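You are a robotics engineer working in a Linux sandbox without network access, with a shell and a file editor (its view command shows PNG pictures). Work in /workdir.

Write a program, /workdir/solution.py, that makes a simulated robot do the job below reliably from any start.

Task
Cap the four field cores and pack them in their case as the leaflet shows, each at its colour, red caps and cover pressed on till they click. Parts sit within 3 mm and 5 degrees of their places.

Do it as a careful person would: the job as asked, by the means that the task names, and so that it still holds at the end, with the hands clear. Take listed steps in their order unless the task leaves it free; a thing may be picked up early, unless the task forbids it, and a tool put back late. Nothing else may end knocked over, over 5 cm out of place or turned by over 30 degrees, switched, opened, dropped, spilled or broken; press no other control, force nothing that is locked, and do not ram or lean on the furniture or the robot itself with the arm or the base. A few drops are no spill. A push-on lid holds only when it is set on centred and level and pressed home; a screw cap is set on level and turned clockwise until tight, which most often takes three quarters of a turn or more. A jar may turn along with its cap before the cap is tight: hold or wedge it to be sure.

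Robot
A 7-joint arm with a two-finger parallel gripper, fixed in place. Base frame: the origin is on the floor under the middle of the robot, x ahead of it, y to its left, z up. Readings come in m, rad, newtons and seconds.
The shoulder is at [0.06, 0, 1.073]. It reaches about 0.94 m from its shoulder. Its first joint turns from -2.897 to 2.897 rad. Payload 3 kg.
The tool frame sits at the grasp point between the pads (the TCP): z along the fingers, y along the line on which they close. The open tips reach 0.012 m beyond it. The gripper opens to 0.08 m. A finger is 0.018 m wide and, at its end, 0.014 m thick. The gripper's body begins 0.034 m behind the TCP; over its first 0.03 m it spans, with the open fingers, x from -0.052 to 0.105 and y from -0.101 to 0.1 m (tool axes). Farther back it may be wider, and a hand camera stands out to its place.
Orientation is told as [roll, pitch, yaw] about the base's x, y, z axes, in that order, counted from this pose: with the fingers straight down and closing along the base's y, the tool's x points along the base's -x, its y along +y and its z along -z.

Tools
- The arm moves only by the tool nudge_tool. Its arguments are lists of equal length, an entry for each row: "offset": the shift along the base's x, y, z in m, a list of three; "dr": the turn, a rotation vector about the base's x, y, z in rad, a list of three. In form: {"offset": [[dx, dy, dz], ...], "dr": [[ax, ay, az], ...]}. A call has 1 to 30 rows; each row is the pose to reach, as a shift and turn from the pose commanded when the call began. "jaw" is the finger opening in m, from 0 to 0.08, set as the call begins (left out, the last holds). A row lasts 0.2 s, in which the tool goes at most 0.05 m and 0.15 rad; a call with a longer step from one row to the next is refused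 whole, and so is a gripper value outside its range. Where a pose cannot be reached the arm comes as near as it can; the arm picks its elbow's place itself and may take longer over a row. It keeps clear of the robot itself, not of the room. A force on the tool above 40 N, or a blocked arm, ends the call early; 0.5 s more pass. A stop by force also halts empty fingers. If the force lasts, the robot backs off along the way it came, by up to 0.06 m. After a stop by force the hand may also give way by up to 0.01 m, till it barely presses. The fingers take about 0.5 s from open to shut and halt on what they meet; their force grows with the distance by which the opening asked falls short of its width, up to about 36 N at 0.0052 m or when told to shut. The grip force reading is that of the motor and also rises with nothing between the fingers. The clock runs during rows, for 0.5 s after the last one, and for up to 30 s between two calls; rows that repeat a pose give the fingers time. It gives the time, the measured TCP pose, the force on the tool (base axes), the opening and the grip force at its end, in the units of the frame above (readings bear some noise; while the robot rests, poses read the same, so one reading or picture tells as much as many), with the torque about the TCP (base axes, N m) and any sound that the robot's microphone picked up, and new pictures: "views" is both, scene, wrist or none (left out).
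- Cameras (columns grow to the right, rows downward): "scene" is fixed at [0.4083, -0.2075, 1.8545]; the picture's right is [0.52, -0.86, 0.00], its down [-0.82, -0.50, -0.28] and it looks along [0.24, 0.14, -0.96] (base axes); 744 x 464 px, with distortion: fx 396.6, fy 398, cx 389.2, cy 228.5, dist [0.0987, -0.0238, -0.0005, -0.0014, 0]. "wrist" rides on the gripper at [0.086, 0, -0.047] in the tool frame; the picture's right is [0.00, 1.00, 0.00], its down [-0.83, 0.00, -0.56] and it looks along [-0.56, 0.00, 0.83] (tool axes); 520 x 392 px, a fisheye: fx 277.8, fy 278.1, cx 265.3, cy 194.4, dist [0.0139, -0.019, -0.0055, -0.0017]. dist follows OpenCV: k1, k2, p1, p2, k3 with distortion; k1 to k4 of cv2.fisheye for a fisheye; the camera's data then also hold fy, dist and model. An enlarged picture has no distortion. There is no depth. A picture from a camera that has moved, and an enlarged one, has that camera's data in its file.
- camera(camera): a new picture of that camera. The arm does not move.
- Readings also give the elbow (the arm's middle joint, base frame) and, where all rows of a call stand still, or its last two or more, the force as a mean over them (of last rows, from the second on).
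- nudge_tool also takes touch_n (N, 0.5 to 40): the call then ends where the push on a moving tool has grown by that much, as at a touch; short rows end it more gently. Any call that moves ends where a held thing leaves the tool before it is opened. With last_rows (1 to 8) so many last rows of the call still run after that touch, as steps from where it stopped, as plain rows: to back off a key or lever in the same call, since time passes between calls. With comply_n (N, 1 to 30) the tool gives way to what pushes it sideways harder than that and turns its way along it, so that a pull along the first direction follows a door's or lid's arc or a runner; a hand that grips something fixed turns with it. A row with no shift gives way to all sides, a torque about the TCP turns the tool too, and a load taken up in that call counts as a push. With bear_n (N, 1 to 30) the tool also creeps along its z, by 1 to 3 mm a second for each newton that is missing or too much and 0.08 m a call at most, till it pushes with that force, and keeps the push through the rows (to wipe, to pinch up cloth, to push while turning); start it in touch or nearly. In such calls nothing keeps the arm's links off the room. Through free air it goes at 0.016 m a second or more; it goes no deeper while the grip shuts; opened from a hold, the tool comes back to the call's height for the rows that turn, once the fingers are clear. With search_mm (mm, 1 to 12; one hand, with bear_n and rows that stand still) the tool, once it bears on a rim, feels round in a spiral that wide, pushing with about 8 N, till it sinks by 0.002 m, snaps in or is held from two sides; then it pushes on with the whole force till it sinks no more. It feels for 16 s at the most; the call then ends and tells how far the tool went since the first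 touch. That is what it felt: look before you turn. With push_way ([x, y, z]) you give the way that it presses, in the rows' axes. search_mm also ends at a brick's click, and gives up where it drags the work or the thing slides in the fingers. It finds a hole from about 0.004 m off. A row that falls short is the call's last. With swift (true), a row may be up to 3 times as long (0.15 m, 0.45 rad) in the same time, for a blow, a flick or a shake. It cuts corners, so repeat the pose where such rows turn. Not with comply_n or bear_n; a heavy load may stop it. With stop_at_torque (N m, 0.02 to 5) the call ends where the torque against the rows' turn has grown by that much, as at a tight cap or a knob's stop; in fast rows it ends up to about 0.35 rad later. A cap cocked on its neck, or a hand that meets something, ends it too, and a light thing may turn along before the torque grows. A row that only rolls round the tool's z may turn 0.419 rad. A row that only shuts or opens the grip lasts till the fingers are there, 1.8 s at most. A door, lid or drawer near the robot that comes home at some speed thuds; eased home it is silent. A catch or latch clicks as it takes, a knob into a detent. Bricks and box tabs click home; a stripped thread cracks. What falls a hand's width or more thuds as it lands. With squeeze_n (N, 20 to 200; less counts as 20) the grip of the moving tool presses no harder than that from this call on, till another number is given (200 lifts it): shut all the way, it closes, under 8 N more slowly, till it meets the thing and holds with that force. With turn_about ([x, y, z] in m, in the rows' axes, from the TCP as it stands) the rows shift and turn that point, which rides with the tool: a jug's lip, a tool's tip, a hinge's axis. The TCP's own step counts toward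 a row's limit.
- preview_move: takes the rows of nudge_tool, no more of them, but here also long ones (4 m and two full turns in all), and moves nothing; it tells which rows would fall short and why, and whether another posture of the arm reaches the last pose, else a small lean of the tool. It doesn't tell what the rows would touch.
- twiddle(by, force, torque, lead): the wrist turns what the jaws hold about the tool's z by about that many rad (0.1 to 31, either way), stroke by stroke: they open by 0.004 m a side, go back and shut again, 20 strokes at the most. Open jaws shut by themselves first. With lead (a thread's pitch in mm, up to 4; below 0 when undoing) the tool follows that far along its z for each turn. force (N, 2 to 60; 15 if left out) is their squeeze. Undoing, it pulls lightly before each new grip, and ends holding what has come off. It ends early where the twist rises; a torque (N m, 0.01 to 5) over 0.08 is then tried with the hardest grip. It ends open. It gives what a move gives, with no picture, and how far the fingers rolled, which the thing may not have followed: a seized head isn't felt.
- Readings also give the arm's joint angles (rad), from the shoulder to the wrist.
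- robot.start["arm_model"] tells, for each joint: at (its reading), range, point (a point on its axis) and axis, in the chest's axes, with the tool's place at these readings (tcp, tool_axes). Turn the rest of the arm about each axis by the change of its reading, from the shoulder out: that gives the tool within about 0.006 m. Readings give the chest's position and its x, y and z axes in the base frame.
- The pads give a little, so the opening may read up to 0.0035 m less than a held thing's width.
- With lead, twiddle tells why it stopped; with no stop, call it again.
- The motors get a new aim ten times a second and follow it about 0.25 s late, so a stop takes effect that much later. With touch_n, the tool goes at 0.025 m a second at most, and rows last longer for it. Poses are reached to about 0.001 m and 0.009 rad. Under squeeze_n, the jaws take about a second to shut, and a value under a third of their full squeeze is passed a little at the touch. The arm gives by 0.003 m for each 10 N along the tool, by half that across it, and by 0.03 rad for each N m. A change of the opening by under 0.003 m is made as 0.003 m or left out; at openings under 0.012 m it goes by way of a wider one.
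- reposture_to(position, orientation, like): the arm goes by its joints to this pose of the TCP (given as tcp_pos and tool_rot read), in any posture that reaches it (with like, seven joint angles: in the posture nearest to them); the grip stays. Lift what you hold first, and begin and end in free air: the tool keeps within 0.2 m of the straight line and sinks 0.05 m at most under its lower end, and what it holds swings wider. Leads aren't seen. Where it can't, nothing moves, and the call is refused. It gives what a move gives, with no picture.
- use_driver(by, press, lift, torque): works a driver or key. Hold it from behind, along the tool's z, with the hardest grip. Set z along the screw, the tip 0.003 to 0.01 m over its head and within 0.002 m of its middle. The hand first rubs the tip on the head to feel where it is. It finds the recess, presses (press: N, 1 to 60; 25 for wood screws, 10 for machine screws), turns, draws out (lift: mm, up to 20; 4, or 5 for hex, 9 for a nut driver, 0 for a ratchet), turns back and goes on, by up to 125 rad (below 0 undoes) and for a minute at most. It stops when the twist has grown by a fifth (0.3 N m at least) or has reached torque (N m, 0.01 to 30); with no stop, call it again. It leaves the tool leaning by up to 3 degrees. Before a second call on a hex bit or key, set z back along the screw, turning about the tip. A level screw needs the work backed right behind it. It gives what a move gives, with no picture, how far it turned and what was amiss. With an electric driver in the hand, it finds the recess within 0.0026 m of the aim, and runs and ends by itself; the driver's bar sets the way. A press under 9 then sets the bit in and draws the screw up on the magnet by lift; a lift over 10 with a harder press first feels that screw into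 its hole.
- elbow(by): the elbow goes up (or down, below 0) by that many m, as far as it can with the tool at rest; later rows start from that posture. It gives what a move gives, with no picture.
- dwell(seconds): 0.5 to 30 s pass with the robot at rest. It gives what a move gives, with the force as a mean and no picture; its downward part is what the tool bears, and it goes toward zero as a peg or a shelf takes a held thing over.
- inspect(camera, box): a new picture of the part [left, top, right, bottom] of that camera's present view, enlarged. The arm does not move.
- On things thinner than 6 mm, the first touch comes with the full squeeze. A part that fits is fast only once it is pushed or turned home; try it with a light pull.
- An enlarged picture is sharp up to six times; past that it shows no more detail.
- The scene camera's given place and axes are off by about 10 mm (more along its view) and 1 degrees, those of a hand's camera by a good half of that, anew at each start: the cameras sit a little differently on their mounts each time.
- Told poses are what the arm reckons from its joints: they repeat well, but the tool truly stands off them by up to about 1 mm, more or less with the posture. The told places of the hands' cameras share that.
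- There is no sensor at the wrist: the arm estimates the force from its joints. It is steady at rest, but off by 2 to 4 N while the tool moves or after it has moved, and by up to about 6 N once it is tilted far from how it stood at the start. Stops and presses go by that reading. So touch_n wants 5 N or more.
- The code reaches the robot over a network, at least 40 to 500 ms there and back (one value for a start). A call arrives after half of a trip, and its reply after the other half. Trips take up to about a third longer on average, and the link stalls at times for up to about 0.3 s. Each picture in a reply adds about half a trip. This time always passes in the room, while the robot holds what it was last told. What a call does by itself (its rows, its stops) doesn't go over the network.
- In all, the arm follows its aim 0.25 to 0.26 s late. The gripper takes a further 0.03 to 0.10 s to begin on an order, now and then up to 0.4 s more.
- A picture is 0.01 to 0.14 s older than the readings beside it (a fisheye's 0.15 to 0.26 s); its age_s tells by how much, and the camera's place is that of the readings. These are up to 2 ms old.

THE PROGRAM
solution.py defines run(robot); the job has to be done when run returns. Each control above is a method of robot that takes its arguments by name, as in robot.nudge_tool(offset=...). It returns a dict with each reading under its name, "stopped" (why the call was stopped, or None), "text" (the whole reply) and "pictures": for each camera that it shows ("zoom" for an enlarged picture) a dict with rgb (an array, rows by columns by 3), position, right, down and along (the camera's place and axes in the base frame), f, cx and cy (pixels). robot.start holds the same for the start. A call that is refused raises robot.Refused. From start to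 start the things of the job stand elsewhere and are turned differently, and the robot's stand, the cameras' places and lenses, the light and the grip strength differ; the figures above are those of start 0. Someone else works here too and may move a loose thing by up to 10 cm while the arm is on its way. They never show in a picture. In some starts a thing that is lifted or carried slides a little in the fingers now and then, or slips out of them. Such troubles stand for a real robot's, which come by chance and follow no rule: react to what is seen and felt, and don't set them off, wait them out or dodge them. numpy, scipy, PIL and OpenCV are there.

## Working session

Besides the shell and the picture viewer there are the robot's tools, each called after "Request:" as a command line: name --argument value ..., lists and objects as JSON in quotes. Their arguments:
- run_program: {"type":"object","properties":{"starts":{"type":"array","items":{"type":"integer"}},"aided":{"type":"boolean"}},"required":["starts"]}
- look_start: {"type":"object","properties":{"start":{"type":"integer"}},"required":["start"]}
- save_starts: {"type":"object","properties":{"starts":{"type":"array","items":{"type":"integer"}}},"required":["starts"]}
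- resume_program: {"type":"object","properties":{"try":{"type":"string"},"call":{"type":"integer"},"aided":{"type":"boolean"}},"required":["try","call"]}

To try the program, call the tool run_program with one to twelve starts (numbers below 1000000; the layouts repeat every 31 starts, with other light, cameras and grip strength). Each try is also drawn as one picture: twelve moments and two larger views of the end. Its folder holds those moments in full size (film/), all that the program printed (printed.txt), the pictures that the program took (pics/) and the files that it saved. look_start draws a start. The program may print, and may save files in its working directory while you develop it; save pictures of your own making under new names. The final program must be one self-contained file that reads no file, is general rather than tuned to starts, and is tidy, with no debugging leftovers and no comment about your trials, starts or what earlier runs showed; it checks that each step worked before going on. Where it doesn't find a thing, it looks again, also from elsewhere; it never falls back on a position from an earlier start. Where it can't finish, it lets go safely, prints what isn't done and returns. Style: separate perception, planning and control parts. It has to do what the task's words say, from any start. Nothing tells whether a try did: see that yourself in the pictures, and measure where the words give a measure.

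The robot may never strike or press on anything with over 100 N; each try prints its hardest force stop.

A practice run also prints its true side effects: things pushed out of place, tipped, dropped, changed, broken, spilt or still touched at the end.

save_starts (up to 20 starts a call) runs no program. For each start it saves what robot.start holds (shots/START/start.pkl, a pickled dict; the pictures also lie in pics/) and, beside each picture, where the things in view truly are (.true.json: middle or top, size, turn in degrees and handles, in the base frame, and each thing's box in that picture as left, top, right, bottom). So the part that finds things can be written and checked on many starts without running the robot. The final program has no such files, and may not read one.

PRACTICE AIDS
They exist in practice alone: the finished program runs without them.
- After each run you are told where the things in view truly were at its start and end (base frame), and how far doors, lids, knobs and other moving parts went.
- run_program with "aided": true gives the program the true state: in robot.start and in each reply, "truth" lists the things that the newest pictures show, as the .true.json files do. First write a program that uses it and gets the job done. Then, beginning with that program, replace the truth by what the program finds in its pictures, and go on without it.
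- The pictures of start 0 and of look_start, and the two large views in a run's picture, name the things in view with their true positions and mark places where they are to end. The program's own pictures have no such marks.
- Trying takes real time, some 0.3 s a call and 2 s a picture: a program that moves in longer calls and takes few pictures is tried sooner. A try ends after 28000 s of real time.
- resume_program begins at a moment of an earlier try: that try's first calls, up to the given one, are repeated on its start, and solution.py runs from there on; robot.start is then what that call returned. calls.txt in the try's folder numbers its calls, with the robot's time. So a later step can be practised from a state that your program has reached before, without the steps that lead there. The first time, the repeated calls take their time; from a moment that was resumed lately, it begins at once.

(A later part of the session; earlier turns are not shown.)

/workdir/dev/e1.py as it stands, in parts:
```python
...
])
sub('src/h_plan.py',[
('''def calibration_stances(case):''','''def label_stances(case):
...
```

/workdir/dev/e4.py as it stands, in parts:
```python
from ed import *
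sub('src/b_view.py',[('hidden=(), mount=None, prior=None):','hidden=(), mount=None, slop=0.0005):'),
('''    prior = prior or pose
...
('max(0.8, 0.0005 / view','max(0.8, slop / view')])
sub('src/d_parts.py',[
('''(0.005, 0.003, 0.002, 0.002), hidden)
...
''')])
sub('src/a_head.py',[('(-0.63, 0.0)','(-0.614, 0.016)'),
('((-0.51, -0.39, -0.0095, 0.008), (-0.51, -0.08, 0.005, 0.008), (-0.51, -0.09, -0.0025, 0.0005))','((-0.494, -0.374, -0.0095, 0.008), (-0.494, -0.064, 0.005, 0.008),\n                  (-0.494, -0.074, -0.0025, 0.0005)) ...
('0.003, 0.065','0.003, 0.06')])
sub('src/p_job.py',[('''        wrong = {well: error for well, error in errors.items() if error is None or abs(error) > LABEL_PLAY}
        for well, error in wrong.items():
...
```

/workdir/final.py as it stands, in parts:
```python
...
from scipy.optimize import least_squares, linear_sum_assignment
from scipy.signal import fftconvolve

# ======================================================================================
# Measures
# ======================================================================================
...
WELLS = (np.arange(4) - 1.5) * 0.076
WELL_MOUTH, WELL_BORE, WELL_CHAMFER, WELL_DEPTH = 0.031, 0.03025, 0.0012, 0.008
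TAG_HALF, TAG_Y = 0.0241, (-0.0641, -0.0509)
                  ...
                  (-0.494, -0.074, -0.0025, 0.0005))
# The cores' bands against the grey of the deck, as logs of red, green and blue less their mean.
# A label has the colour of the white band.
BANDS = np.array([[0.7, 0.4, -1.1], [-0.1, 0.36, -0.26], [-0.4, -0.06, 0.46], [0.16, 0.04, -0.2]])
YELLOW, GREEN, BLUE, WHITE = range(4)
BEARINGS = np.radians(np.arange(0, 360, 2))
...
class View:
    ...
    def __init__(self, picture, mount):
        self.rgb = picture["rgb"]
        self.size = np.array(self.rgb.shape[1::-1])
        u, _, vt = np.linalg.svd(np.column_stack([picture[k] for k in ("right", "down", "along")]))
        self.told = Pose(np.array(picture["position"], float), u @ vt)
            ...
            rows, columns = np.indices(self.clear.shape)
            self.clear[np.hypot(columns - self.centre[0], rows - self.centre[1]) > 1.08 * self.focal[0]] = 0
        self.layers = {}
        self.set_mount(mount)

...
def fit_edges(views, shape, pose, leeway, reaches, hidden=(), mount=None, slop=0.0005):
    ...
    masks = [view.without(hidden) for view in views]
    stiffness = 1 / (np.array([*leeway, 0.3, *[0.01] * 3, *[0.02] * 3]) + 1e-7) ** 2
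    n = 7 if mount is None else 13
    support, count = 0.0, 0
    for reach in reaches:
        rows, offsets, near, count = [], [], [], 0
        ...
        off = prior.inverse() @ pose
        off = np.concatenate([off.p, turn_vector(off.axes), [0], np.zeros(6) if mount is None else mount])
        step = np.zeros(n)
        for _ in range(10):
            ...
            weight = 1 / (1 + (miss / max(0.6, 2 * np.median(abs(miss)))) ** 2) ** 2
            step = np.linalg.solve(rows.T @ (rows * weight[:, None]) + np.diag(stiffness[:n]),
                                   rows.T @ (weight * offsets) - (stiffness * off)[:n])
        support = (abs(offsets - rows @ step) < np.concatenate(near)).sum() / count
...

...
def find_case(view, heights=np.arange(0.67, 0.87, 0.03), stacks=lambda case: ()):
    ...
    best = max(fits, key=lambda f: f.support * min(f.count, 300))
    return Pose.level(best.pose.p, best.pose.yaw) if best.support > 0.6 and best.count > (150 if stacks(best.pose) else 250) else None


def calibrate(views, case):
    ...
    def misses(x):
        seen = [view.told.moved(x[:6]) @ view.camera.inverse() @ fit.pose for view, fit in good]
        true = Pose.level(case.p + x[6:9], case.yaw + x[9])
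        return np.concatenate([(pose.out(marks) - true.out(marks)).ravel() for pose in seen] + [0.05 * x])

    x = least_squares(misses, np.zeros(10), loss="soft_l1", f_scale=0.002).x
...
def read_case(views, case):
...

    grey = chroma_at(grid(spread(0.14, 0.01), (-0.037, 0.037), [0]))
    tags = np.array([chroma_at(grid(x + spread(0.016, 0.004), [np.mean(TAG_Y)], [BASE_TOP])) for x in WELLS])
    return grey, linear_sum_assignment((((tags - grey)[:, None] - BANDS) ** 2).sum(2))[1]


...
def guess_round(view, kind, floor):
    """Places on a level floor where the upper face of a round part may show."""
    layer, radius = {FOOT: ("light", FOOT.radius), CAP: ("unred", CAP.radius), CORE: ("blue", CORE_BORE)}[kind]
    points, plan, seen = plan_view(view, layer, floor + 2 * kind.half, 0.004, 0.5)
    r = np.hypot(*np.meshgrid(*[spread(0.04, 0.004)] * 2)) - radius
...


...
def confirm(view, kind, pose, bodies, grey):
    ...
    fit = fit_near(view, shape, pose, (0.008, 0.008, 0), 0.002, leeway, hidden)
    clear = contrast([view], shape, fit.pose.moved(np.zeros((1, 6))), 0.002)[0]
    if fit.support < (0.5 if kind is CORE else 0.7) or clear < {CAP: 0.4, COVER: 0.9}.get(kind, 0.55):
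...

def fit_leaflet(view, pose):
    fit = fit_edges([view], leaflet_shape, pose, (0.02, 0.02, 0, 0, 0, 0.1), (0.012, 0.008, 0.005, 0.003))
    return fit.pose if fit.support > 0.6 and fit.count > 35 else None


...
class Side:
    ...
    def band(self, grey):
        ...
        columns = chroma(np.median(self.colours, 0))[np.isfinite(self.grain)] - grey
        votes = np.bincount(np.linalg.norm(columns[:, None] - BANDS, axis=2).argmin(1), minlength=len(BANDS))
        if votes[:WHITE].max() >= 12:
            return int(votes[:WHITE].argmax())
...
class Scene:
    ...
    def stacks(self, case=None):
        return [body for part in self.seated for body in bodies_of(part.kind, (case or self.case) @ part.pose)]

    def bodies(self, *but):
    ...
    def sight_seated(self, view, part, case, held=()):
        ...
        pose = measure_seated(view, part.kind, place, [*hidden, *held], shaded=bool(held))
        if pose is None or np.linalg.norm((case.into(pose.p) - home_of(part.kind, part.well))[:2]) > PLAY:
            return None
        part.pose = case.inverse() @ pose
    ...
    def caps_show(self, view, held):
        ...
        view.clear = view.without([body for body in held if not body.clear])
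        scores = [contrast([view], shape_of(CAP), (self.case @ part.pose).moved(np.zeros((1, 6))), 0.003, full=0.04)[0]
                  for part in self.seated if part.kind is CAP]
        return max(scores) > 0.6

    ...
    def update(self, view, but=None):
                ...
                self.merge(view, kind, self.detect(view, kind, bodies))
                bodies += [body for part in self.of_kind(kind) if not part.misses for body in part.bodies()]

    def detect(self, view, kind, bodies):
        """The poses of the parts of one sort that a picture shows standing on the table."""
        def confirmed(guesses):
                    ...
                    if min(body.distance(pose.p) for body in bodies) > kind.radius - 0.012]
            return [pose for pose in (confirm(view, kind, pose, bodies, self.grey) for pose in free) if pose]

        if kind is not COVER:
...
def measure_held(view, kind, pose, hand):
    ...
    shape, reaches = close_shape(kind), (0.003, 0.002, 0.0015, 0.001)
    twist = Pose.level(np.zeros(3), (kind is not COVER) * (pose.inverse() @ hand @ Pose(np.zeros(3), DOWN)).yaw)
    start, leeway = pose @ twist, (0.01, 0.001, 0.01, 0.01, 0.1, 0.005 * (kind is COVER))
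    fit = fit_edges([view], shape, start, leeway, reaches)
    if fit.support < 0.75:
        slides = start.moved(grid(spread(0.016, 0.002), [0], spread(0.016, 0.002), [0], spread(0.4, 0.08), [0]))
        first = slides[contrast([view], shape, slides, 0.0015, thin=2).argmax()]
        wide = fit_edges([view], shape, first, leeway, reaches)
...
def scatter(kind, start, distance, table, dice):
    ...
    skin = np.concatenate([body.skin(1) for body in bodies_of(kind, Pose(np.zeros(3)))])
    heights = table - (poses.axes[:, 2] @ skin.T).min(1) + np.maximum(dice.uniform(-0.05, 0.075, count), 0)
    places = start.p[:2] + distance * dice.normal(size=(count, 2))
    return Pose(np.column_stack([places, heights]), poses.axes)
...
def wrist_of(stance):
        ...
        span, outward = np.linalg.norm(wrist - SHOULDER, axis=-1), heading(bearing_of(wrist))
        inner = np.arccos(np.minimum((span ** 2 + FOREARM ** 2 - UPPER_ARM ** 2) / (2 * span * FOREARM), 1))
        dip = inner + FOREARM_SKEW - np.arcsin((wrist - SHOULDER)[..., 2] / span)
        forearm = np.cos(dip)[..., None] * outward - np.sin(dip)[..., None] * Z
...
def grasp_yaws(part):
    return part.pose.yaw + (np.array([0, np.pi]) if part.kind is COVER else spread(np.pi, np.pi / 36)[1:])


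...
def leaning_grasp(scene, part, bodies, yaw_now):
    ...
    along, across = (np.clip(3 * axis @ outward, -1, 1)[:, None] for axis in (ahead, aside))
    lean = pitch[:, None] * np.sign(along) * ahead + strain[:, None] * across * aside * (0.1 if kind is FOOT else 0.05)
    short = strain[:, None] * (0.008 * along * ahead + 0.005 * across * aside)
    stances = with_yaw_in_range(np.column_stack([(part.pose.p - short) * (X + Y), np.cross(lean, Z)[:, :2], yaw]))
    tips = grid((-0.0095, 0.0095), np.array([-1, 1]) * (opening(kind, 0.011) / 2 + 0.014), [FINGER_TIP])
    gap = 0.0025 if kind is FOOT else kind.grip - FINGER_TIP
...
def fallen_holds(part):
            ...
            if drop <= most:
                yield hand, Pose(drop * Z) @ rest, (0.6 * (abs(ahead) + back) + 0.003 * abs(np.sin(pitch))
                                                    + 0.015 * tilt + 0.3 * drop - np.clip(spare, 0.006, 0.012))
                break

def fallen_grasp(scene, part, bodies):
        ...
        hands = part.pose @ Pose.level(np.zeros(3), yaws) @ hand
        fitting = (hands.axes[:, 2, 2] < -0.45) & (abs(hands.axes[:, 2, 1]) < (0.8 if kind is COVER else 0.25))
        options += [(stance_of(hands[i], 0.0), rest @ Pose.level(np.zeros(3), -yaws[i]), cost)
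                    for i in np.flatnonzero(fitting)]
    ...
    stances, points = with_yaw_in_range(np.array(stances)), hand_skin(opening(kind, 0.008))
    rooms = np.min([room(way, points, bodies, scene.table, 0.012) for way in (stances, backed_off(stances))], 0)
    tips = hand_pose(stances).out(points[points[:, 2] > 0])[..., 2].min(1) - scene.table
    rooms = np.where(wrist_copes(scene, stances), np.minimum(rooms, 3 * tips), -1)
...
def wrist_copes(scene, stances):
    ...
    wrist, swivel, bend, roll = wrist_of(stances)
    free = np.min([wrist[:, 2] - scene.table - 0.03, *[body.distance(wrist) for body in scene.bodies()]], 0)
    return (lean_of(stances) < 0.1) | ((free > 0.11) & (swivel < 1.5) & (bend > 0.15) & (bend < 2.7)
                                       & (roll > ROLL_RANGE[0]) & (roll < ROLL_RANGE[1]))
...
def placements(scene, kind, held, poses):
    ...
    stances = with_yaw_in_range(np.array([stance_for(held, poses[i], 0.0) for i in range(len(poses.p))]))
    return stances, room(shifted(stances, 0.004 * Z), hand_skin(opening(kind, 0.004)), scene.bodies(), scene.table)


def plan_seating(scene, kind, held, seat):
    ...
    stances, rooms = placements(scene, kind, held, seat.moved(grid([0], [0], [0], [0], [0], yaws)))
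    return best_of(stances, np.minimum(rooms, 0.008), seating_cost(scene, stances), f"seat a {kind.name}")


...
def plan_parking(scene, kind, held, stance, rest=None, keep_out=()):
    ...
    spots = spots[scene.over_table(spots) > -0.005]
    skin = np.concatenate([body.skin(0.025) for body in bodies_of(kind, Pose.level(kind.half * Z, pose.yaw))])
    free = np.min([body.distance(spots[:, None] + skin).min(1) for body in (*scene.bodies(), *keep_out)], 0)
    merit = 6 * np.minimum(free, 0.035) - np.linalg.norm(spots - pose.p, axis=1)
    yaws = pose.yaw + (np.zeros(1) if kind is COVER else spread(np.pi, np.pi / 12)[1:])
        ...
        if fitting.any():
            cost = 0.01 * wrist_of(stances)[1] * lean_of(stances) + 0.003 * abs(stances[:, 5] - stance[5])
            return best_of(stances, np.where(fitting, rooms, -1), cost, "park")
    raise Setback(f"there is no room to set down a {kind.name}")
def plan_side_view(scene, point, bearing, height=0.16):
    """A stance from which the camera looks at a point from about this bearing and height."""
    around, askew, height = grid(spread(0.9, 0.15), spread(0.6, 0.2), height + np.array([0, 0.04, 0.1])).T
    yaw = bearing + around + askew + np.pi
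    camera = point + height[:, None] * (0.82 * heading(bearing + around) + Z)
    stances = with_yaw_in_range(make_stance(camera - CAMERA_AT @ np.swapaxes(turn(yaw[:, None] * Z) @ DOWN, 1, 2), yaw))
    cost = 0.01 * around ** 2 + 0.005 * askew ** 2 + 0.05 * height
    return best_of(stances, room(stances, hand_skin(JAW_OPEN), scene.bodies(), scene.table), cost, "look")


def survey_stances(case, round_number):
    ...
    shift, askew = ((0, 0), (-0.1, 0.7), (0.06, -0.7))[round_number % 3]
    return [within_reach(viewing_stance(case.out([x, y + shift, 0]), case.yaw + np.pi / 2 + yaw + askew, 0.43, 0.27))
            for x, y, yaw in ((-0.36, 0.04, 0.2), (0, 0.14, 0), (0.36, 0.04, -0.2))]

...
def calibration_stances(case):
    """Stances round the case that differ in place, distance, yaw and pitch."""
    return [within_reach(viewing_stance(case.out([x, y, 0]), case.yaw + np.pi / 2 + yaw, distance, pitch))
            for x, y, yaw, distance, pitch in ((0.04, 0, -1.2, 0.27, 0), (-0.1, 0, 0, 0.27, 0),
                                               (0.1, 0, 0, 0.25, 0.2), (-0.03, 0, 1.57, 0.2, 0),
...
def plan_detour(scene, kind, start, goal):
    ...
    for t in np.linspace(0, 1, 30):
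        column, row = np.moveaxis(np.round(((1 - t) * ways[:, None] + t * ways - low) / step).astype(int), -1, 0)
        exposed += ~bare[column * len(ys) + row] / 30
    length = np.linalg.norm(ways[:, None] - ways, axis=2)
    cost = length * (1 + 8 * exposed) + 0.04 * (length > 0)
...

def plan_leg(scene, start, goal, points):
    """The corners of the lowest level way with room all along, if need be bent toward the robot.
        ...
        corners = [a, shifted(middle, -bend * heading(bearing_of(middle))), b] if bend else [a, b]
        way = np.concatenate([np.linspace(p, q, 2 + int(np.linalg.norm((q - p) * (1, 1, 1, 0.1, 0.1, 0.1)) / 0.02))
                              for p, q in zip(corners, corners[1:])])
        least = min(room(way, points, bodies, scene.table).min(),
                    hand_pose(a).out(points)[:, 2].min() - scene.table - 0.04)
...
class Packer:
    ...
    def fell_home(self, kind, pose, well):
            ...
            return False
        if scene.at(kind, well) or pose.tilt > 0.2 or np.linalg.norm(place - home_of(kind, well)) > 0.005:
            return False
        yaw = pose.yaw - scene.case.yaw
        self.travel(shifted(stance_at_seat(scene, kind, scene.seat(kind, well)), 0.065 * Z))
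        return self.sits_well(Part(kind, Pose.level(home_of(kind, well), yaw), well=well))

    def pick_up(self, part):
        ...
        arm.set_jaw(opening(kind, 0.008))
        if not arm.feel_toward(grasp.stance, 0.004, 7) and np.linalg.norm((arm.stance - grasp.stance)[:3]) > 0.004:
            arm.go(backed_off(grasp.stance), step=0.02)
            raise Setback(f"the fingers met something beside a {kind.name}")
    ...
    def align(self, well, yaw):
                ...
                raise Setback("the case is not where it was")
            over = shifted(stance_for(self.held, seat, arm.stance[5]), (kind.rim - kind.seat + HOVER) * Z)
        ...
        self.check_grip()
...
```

```bash
cd /workdir && cp -r src src_before_tidy && cd dev && cat > tidy1.py <<'EOF'
from ed import *
sub('src/a_head.py',[
("WELL_MOUTH, WELL_BORE, WELL_CHAMFER, WELL_DEPTH = 0.031, 0.03025, 0.0012, 0.008","WELL_MOUTH, WELL_BORE, WELL_CHAMFER = 0.031, 0.03025, 0.0012"),
("""# The cores' bands against the grey of the deck, as logs of red, green and blue less their mean.
# A label has the colour of the white band.
""","""# The cores' bands (yellow, green, blue, white) against the grey of the deck, as logs of red,
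# green and blue less their mean. A label has the colour of the white band.
"""),
("YELLOW, GREEN, BLUE, WHITE = range(4)","WHITE = 3"),
("from scipy.signal import fftconvolve\n\n","from scipy.signal import fftconvolve\n\n\n"),
])
sub('src/b_view.py',[
("        self.size = np.array(self.rgb.shape[1::-1])\n",""),
("""            self.clear[np.hypot(columns - self.centre[0], rows - self.centre[1]) > 1.08 * self.focal[0]] = 0
""","""            off_centre = np.hypot(columns - self.centre[0], rows - self.centre[1])
            self.clear[off_centre > 1.08 * self.focal[0]] = 0
"""),
("""        off = np.concatenate([off.p, turn_vector(off.axes), [0], np.zeros(6) if mount is None else mount])
""","""        off = np.concatenate([off.p, turn_vector(off.axes), [0], [] if mount is None else mount])
"""),
("rows.T @ (weight * offsets) - (stiffness * off)[:n])","rows.T @ (weight * offsets) - stiffness * off)"),
("np.diag(stiffness[:n])","np.diag(stiffness)"),
("""    stiffness = 1 / (np.array([*leeway, 0.3, *[0.01] * 3, *[0.02] * 3]) + 1e-7) ** 2
    n = 7 if mount is None else 13
""","""    n = 7 if mount is None else 13
    stiffness = 1 / (np.array([*leeway, 0.3, *[0.01] * 3, *[0.02] * 3][:n]) + 1e-7) ** 2
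"""),
])
sub('src/c_case.py',[
("""    return Pose.level(best.pose.p, best.pose.yaw) if best.support > 0.6 and best.count > (150 if stacks(best.pose) else 250) else None
""","""    if best.support > 0.6 and best.count > (150 if stacks(best.pose) else 250):
        return Pose.level(best.pose.p, best.pose.yaw)
    return None
"""),
("""        return np.concatenate([(pose.out(marks) - true.out(marks)).ravel() for pose in seen] + [0.05 * x])
""","""        apart = [(pose.out(marks) - fitted.out(marks)).ravel() for pose in seen]
        return np.concatenate([*apart, 0.05 * x])
"""),
("        true = Pose.level(case.p + x[6:9]","        fitted = Pose.level(case.p + x[6:9]"),
("""    tags = np.array([chroma_at(grid(x + spread(0.016, 0.004), [np.mean(TAG_Y)], [BASE_TOP])) for x in WELLS])
""","""    tag = grid(spread(0.016, 0.004), [np.mean(TAG_Y)], [BASE_TOP])
    tags = np.array([chroma_at(tag + x * X) for x in WELLS])
"""),
])
sub('src/d_parts.py',[
("""    layer, radius = {FOOT: ("light", FOOT.radius), CAP: ("unred", CAP.radius), CORE: ("blue", CORE_BORE)}[kind]
""","""    layer = {FOOT: "light", CAP: "unred", CORE: "blue"}[kind]
    radius = CORE_BORE if kind is CORE else kind.radius
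"""),
("""    fit = fit_edges([view], leaflet_shape, pose, (0.02, 0.02, 0, 0, 0, 0.1), (0.012, 0.008, 0.005, 0.003))
""","""    fit = fit_edges([view], leaflet_shape, pose, (0.02, 0.02, 0, 0, 0, 0.1),
                    (0.012, 0.008, 0.005, 0.003))
"""),
("""        votes = np.bincount(np.linalg.norm(columns[:, None] - BANDS, axis=2).argmin(1), minlength=len(BANDS))
""","""        nearest = np.linalg.norm(columns[:, None] - BANDS, axis=2).argmin(1)
        votes = np.bincount(nearest, minlength=len(BANDS))
"""),
("""        return [body for part in self.seated for body in bodies_of(part.kind, (case or self.case) @ part.pose)]
""","""        case = case or self.case
        return [body for part in self.seated for body in bodies_of(part.kind, case @ part.pose)]
"""),
("""        if pose is None or np.linalg.norm((case.into(pose.p) - home_of(part.kind, part.well))[:2]) > PLAY:
""","""        home = home_of(part.kind, part.well)
        if pose is None or np.linalg.norm((case.into(pose.p) - home)[:2]) > PLAY:
"""),
("""        scores = [contrast([view], shape_of(CAP), (self.case @ part.pose).moved(np.zeros((1, 6))), 0.003, full=0.04)[0]
                  for part in self.seated if part.kind is CAP]
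""","""        caps = [(self.case @ part.pose)[None] for part in self.seated if part.kind is CAP]
        scores = [contrast([view], shape_of(CAP), cap, 0.003, full=0.04)[0] for cap in caps]
"""),
("fit.pose.moved(np.zeros((1, 6))), 0.002)[0]","fit.pose[None], 0.002)[0]"),
("""                bodies += [body for part in self.of_kind(kind) if not part.misses for body in part.bodies()]
""","""                bodies += [body for part in self.of_kind(kind) if not part.misses
                           for body in part.bodies()]
"""),
("""            return [pose for pose in (confirm(view, kind, pose, bodies, self.grey) for pose in free) if pose]
""","""            exact = [confirm(view, kind, pose, bodies, self.grey) for pose in free]
            return [pose for pose in exact if pose]
"""),
("""    twist = Pose.level(np.zeros(3), (kind is not COVER) * (pose.inverse() @ hand @ Pose(np.zeros(3), DOWN)).yaw)
""","""    hand_yaw = (pose.inverse() @ hand @ Pose(np.zeros(3), DOWN)).yaw
    twist = Pose.level(np.zeros(3), 0.0 if kind is COVER else hand_yaw)
"""),
("""        slides = start.moved(grid(spread(0.016, 0.002), [0], spread(0.016, 0.002), [0], spread(0.4, 0.08), [0]))
""","""        slide = spread(0.016, 0.002)
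        slides = start.moved(grid(slide, [0], slide, [0], spread(0.4, 0.08), [0]))
"""),
])
sub('src/e_fallen.py',[
("""    heights = table - (poses.axes[:, 2] @ skin.T).min(1) + np.maximum(dice.uniform(-0.05, 0.075, count), 0)
""","""    floors = table + np.maximum(dice.uniform(-0.05, 0.075, count), 0)
    heights = floors - (poses.axes[:, 2] @ skin.T).min(1)
"""),
])
sub('src/g_stance.py',[
("""        inner = np.arccos(np.minimum((span ** 2 + FOREARM ** 2 - UPPER_ARM ** 2) / (2 * span * FOREARM), 1))
""","""        cosine = (span ** 2 + FOREARM ** 2 - UPPER_ARM ** 2) / (2 * span * FOREARM)
        inner = np.arccos(np.minimum(cosine, 1))
"""),
])
sub('src/h_plan.py',[
("""    return part.pose.yaw + (np.array([0, np.pi]) if part.kind is COVER else spread(np.pi, np.pi / 36)[1:])
""","""    turns = np.array([0, np.pi]) if part.kind is COVER else spread(np.pi, np.pi / 36)[1:]
    return part.pose.yaw + turns
"""),
("""    lean = pitch[:, None] * np.sign(along) * ahead + strain[:, None] * across * aside * (0.1 if kind is FOOT else 0.05)
""","""    sideways = strain * (0.1 if kind is FOOT else 0.05)
    lean = pitch[:, None] * np.sign(along) * ahead + sideways[:, None] * across * aside
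"""),
("""    stances = with_yaw_in_range(np.column_stack([(part.pose.p - short) * (X + Y), np.cross(lean, Z)[:, :2], yaw]))
""","""    places = (part.pose.p - short) * (X + Y)
    stances = with_yaw_in_range(np.column_stack([places, np.cross(lean, Z)[:, :2], yaw]))
"""),
("""                yield hand, Pose(drop * Z) @ rest, (0.6 * (abs(ahead) + back) + 0.003 * abs(np.sin(pitch))
                                                    + 0.015 * tilt + 0.3 * drop - np.clip(spare, 0.006, 0.012))
""","""                cost = 0.6 * (abs(ahead) + back) + 0.003 * abs(np.sin(pitch)) + 0.015 * tilt
                yield hand, Pose(drop * Z) @ rest, cost + 0.3 * drop - np.clip(spare, 0.006, 0.012)
"""),
("""        fitting = (hands.axes[:, 2, 2] < -0.45) & (abs(hands.axes[:, 2, 1]) < (0.8 if kind is COVER else 0.25))
""","""        level = abs(hands.axes[:, 2, 1]) < (0.8 if kind is COVER else 0.25)
        fitting = level & (hands.axes[:, 2, 2] < -0.45)
"""),
("""    rooms = np.min([room(way, points, bodies, scene.table, 0.012) for way in (stances, backed_off(stances))], 0)
""","""    rooms = np.minimum(room(stances, points, bodies, scene.table, 0.012),
                       room(backed_off(stances), points, bodies, scene.table, 0.012))
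"""),
("""    free = np.min([wrist[:, 2] - scene.table - 0.03, *[body.distance(wrist) for body in scene.bodies()]], 0)
""","""    distances = [body.distance(wrist) for body in scene.bodies()]
    free = np.min([wrist[:, 2] - scene.table - 0.03, *distances], 0)
"""),
("""    return stances, room(shifted(stances, 0.004 * Z), hand_skin(opening(kind, 0.004)), scene.bodies(), scene.table)
""","""    points = hand_skin(opening(kind, 0.004))
    return stances, room(shifted(stances, 0.004 * Z), points, scene.bodies(), scene.table)
"""),
("""    return best_of(stances, np.minimum(rooms, 0.008), seating_cost(scene, stances), f"seat a {kind.name}")
""","""    cost = seating_cost(scene, stances)
    return best_of(stances, np.minimum(rooms, 0.008), cost, f"seat a {kind.name}")
"""),
("""    skin = np.concatenate([body.skin(0.025) for body in bodies_of(kind, Pose.level(kind.half * Z, pose.yaw))])
    free = np.min([body.distance(spots[:, None] + skin).min(1) for body in (*scene.bodies(), *keep_out)], 0)
""","""    standing = bodies_of(kind, Pose.level(kind.half * Z, pose.yaw))
    skins = spots[:, None] + np.concatenate([body.skin(0.025) for body in standing])
    free = np.min([body.distance(skins).min(1) for body in (*scene.bodies(), *keep_out)], 0)
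"""),
("""            cost = 0.01 * wrist_of(stances)[1] * lean_of(stances) + 0.003 * abs(stances[:, 5] - stance[5])
""","""            strain = wrist_of(stances)[1] * lean_of(stances)
            cost = 0.01 * strain + 0.003 * abs(stances[:, 5] - stance[5])
"""),
("""    around, askew, height = grid(spread(0.9, 0.15), spread(0.6, 0.2), height + np.array([0, 0.04, 0.1])).T
""","""    heights = height + np.array([0, 0.04, 0.1])
    around, askew, height = grid(spread(0.9, 0.15), spread(0.6, 0.2), heights).T
"""),
("""    stances = with_yaw_in_range(make_stance(camera - CAMERA_AT @ np.swapaxes(turn(yaw[:, None] * Z) @ DOWN, 1, 2), yaw))
""","""    axes = turn(yaw[:, None] * Z) @ DOWN
    stances = with_yaw_in_range(make_stance(camera - axes @ CAMERA_AT, yaw))
    rooms = room(stances, hand_skin(JAW_OPEN), scene.bodies(), scene.table)
"""),
("""    return best_of(stances, room(stances, hand_skin(JAW_OPEN), scene.bodies(), scene.table), cost, "look")
""","""    return best_of(stances, rooms, cost, "look")
"""),
("""    return [within_reach(viewing_stance(case.out([x, y + shift, 0]), case.yaw + np.pi / 2 + yaw + askew, 0.43, 0.27))
""","""    facing = case.yaw + np.pi / 2 + askew
    return [within_reach(viewing_stance(case.out([x, y + shift, 0]), facing + yaw, 0.43, 0.27))
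"""),
("""    return [within_reach(viewing_stance(case.out([x, y, 0]), case.yaw + np.pi / 2 + yaw, distance, pitch))
""","""    facing = case.yaw + np.pi / 2
    return [within_reach(viewing_stance(case.out([x, y, 0]), facing + yaw, distance, pitch))
"""),
("""        column, row = np.moveaxis(np.round(((1 - t) * ways[:, None] + t * ways - low) / step).astype(int), -1, 0)
        exposed += ~bare[column * len(ys) + row] / 30
""","""        cells = np.round(((1 - t) * ways[:, None] + t * ways - low) / step).astype(int)
        exposed += ~bare[cells[..., 0] * len(ys) + cells[..., 1]] / 30
"""),
("""        way = np.concatenate([np.linspace(p, q, 2 + int(np.linalg.norm((q - p) * (1, 1, 1, 0.1, 0.1, 0.1)) / 0.02))
                              for p, q in zip(corners, corners[1:])])
""","""        way = np.concatenate([stances_between(p, q) for p, q in zip(corners, corners[1:])])
"""),
("""def plan_leg(scene, start, goal, points):""","""def stances_between(start, goal):
    length = np.linalg.norm((goal - start) * (1, 1, 1, 0.1, 0.1, 0.1))
    return np.linspace(start, goal, 2 + int(length / 0.02))


def plan_leg(scene, start, goal, points):"""),
])
sub('src/p_job.py',[
("""        if scene.at(kind, well) or pose.tilt > 0.2 or np.linalg.norm(place - home_of(kind, well)) > 0.005:
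            return False
        yaw = pose.yaw - scene.case.yaw
""","""        home, yaw = home_of(kind, well), pose.yaw - scene.case.yaw
        if scene.at(kind, well) or pose.tilt > 0.2 or np.linalg.norm(place - home) > 0.005:
            return False
"""),
("return self.sits_well(Part(kind, Pose.level(home_of(kind, well), yaw), well=well))","return self.sits_well(Part(kind, Pose.level(home, yaw), well=well))"),
("""        if not arm.feel_toward(grasp.stance, 0.004, 7) and np.linalg.norm((arm.stance - grasp.stance)[:3]) > 0.004:
""","""        touched = not arm.feel_toward(grasp.stance, 0.004, 7)
        if touched and np.linalg.norm((arm.stance - grasp.stance)[:3]) > 0.004:
"""),
("""            over = shifted(stance_for(self.held, seat, arm.stance[5]), (kind.rim - kind.seat + HOVER) * Z)
""","""            home = stance_for(self.held, seat, arm.stance[5])
            over = shifted(home, (kind.rim - kind.seat + HOVER) * Z)
"""),
])
import glob
fs=sorted(glob.glob('/workdir/src/[a-y]_*.py'))
for f in fs:
    s=open(f).read().strip('\n')+'\n'
    open(f,'w').write(s+('\n\n' if f!=fs[-1] else ''))
EOF
python tidy1.py && cd .. && ./build.sh && python dev/lint.py; awk 'length>100' final.py | wc -l; awk 'length>105' final.py; grep -n "\.size" src/*.py dev/tail.py dev/note.py
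```

```text
unused def run
34
```

```bash
cd /workdir && cp final.py solution.py && python -c "import solution" && wc solution.py && ls runs | tail -3
```

```text
  2226  12760 105991 solution.py
035_start83
035_start84
035_start85
```

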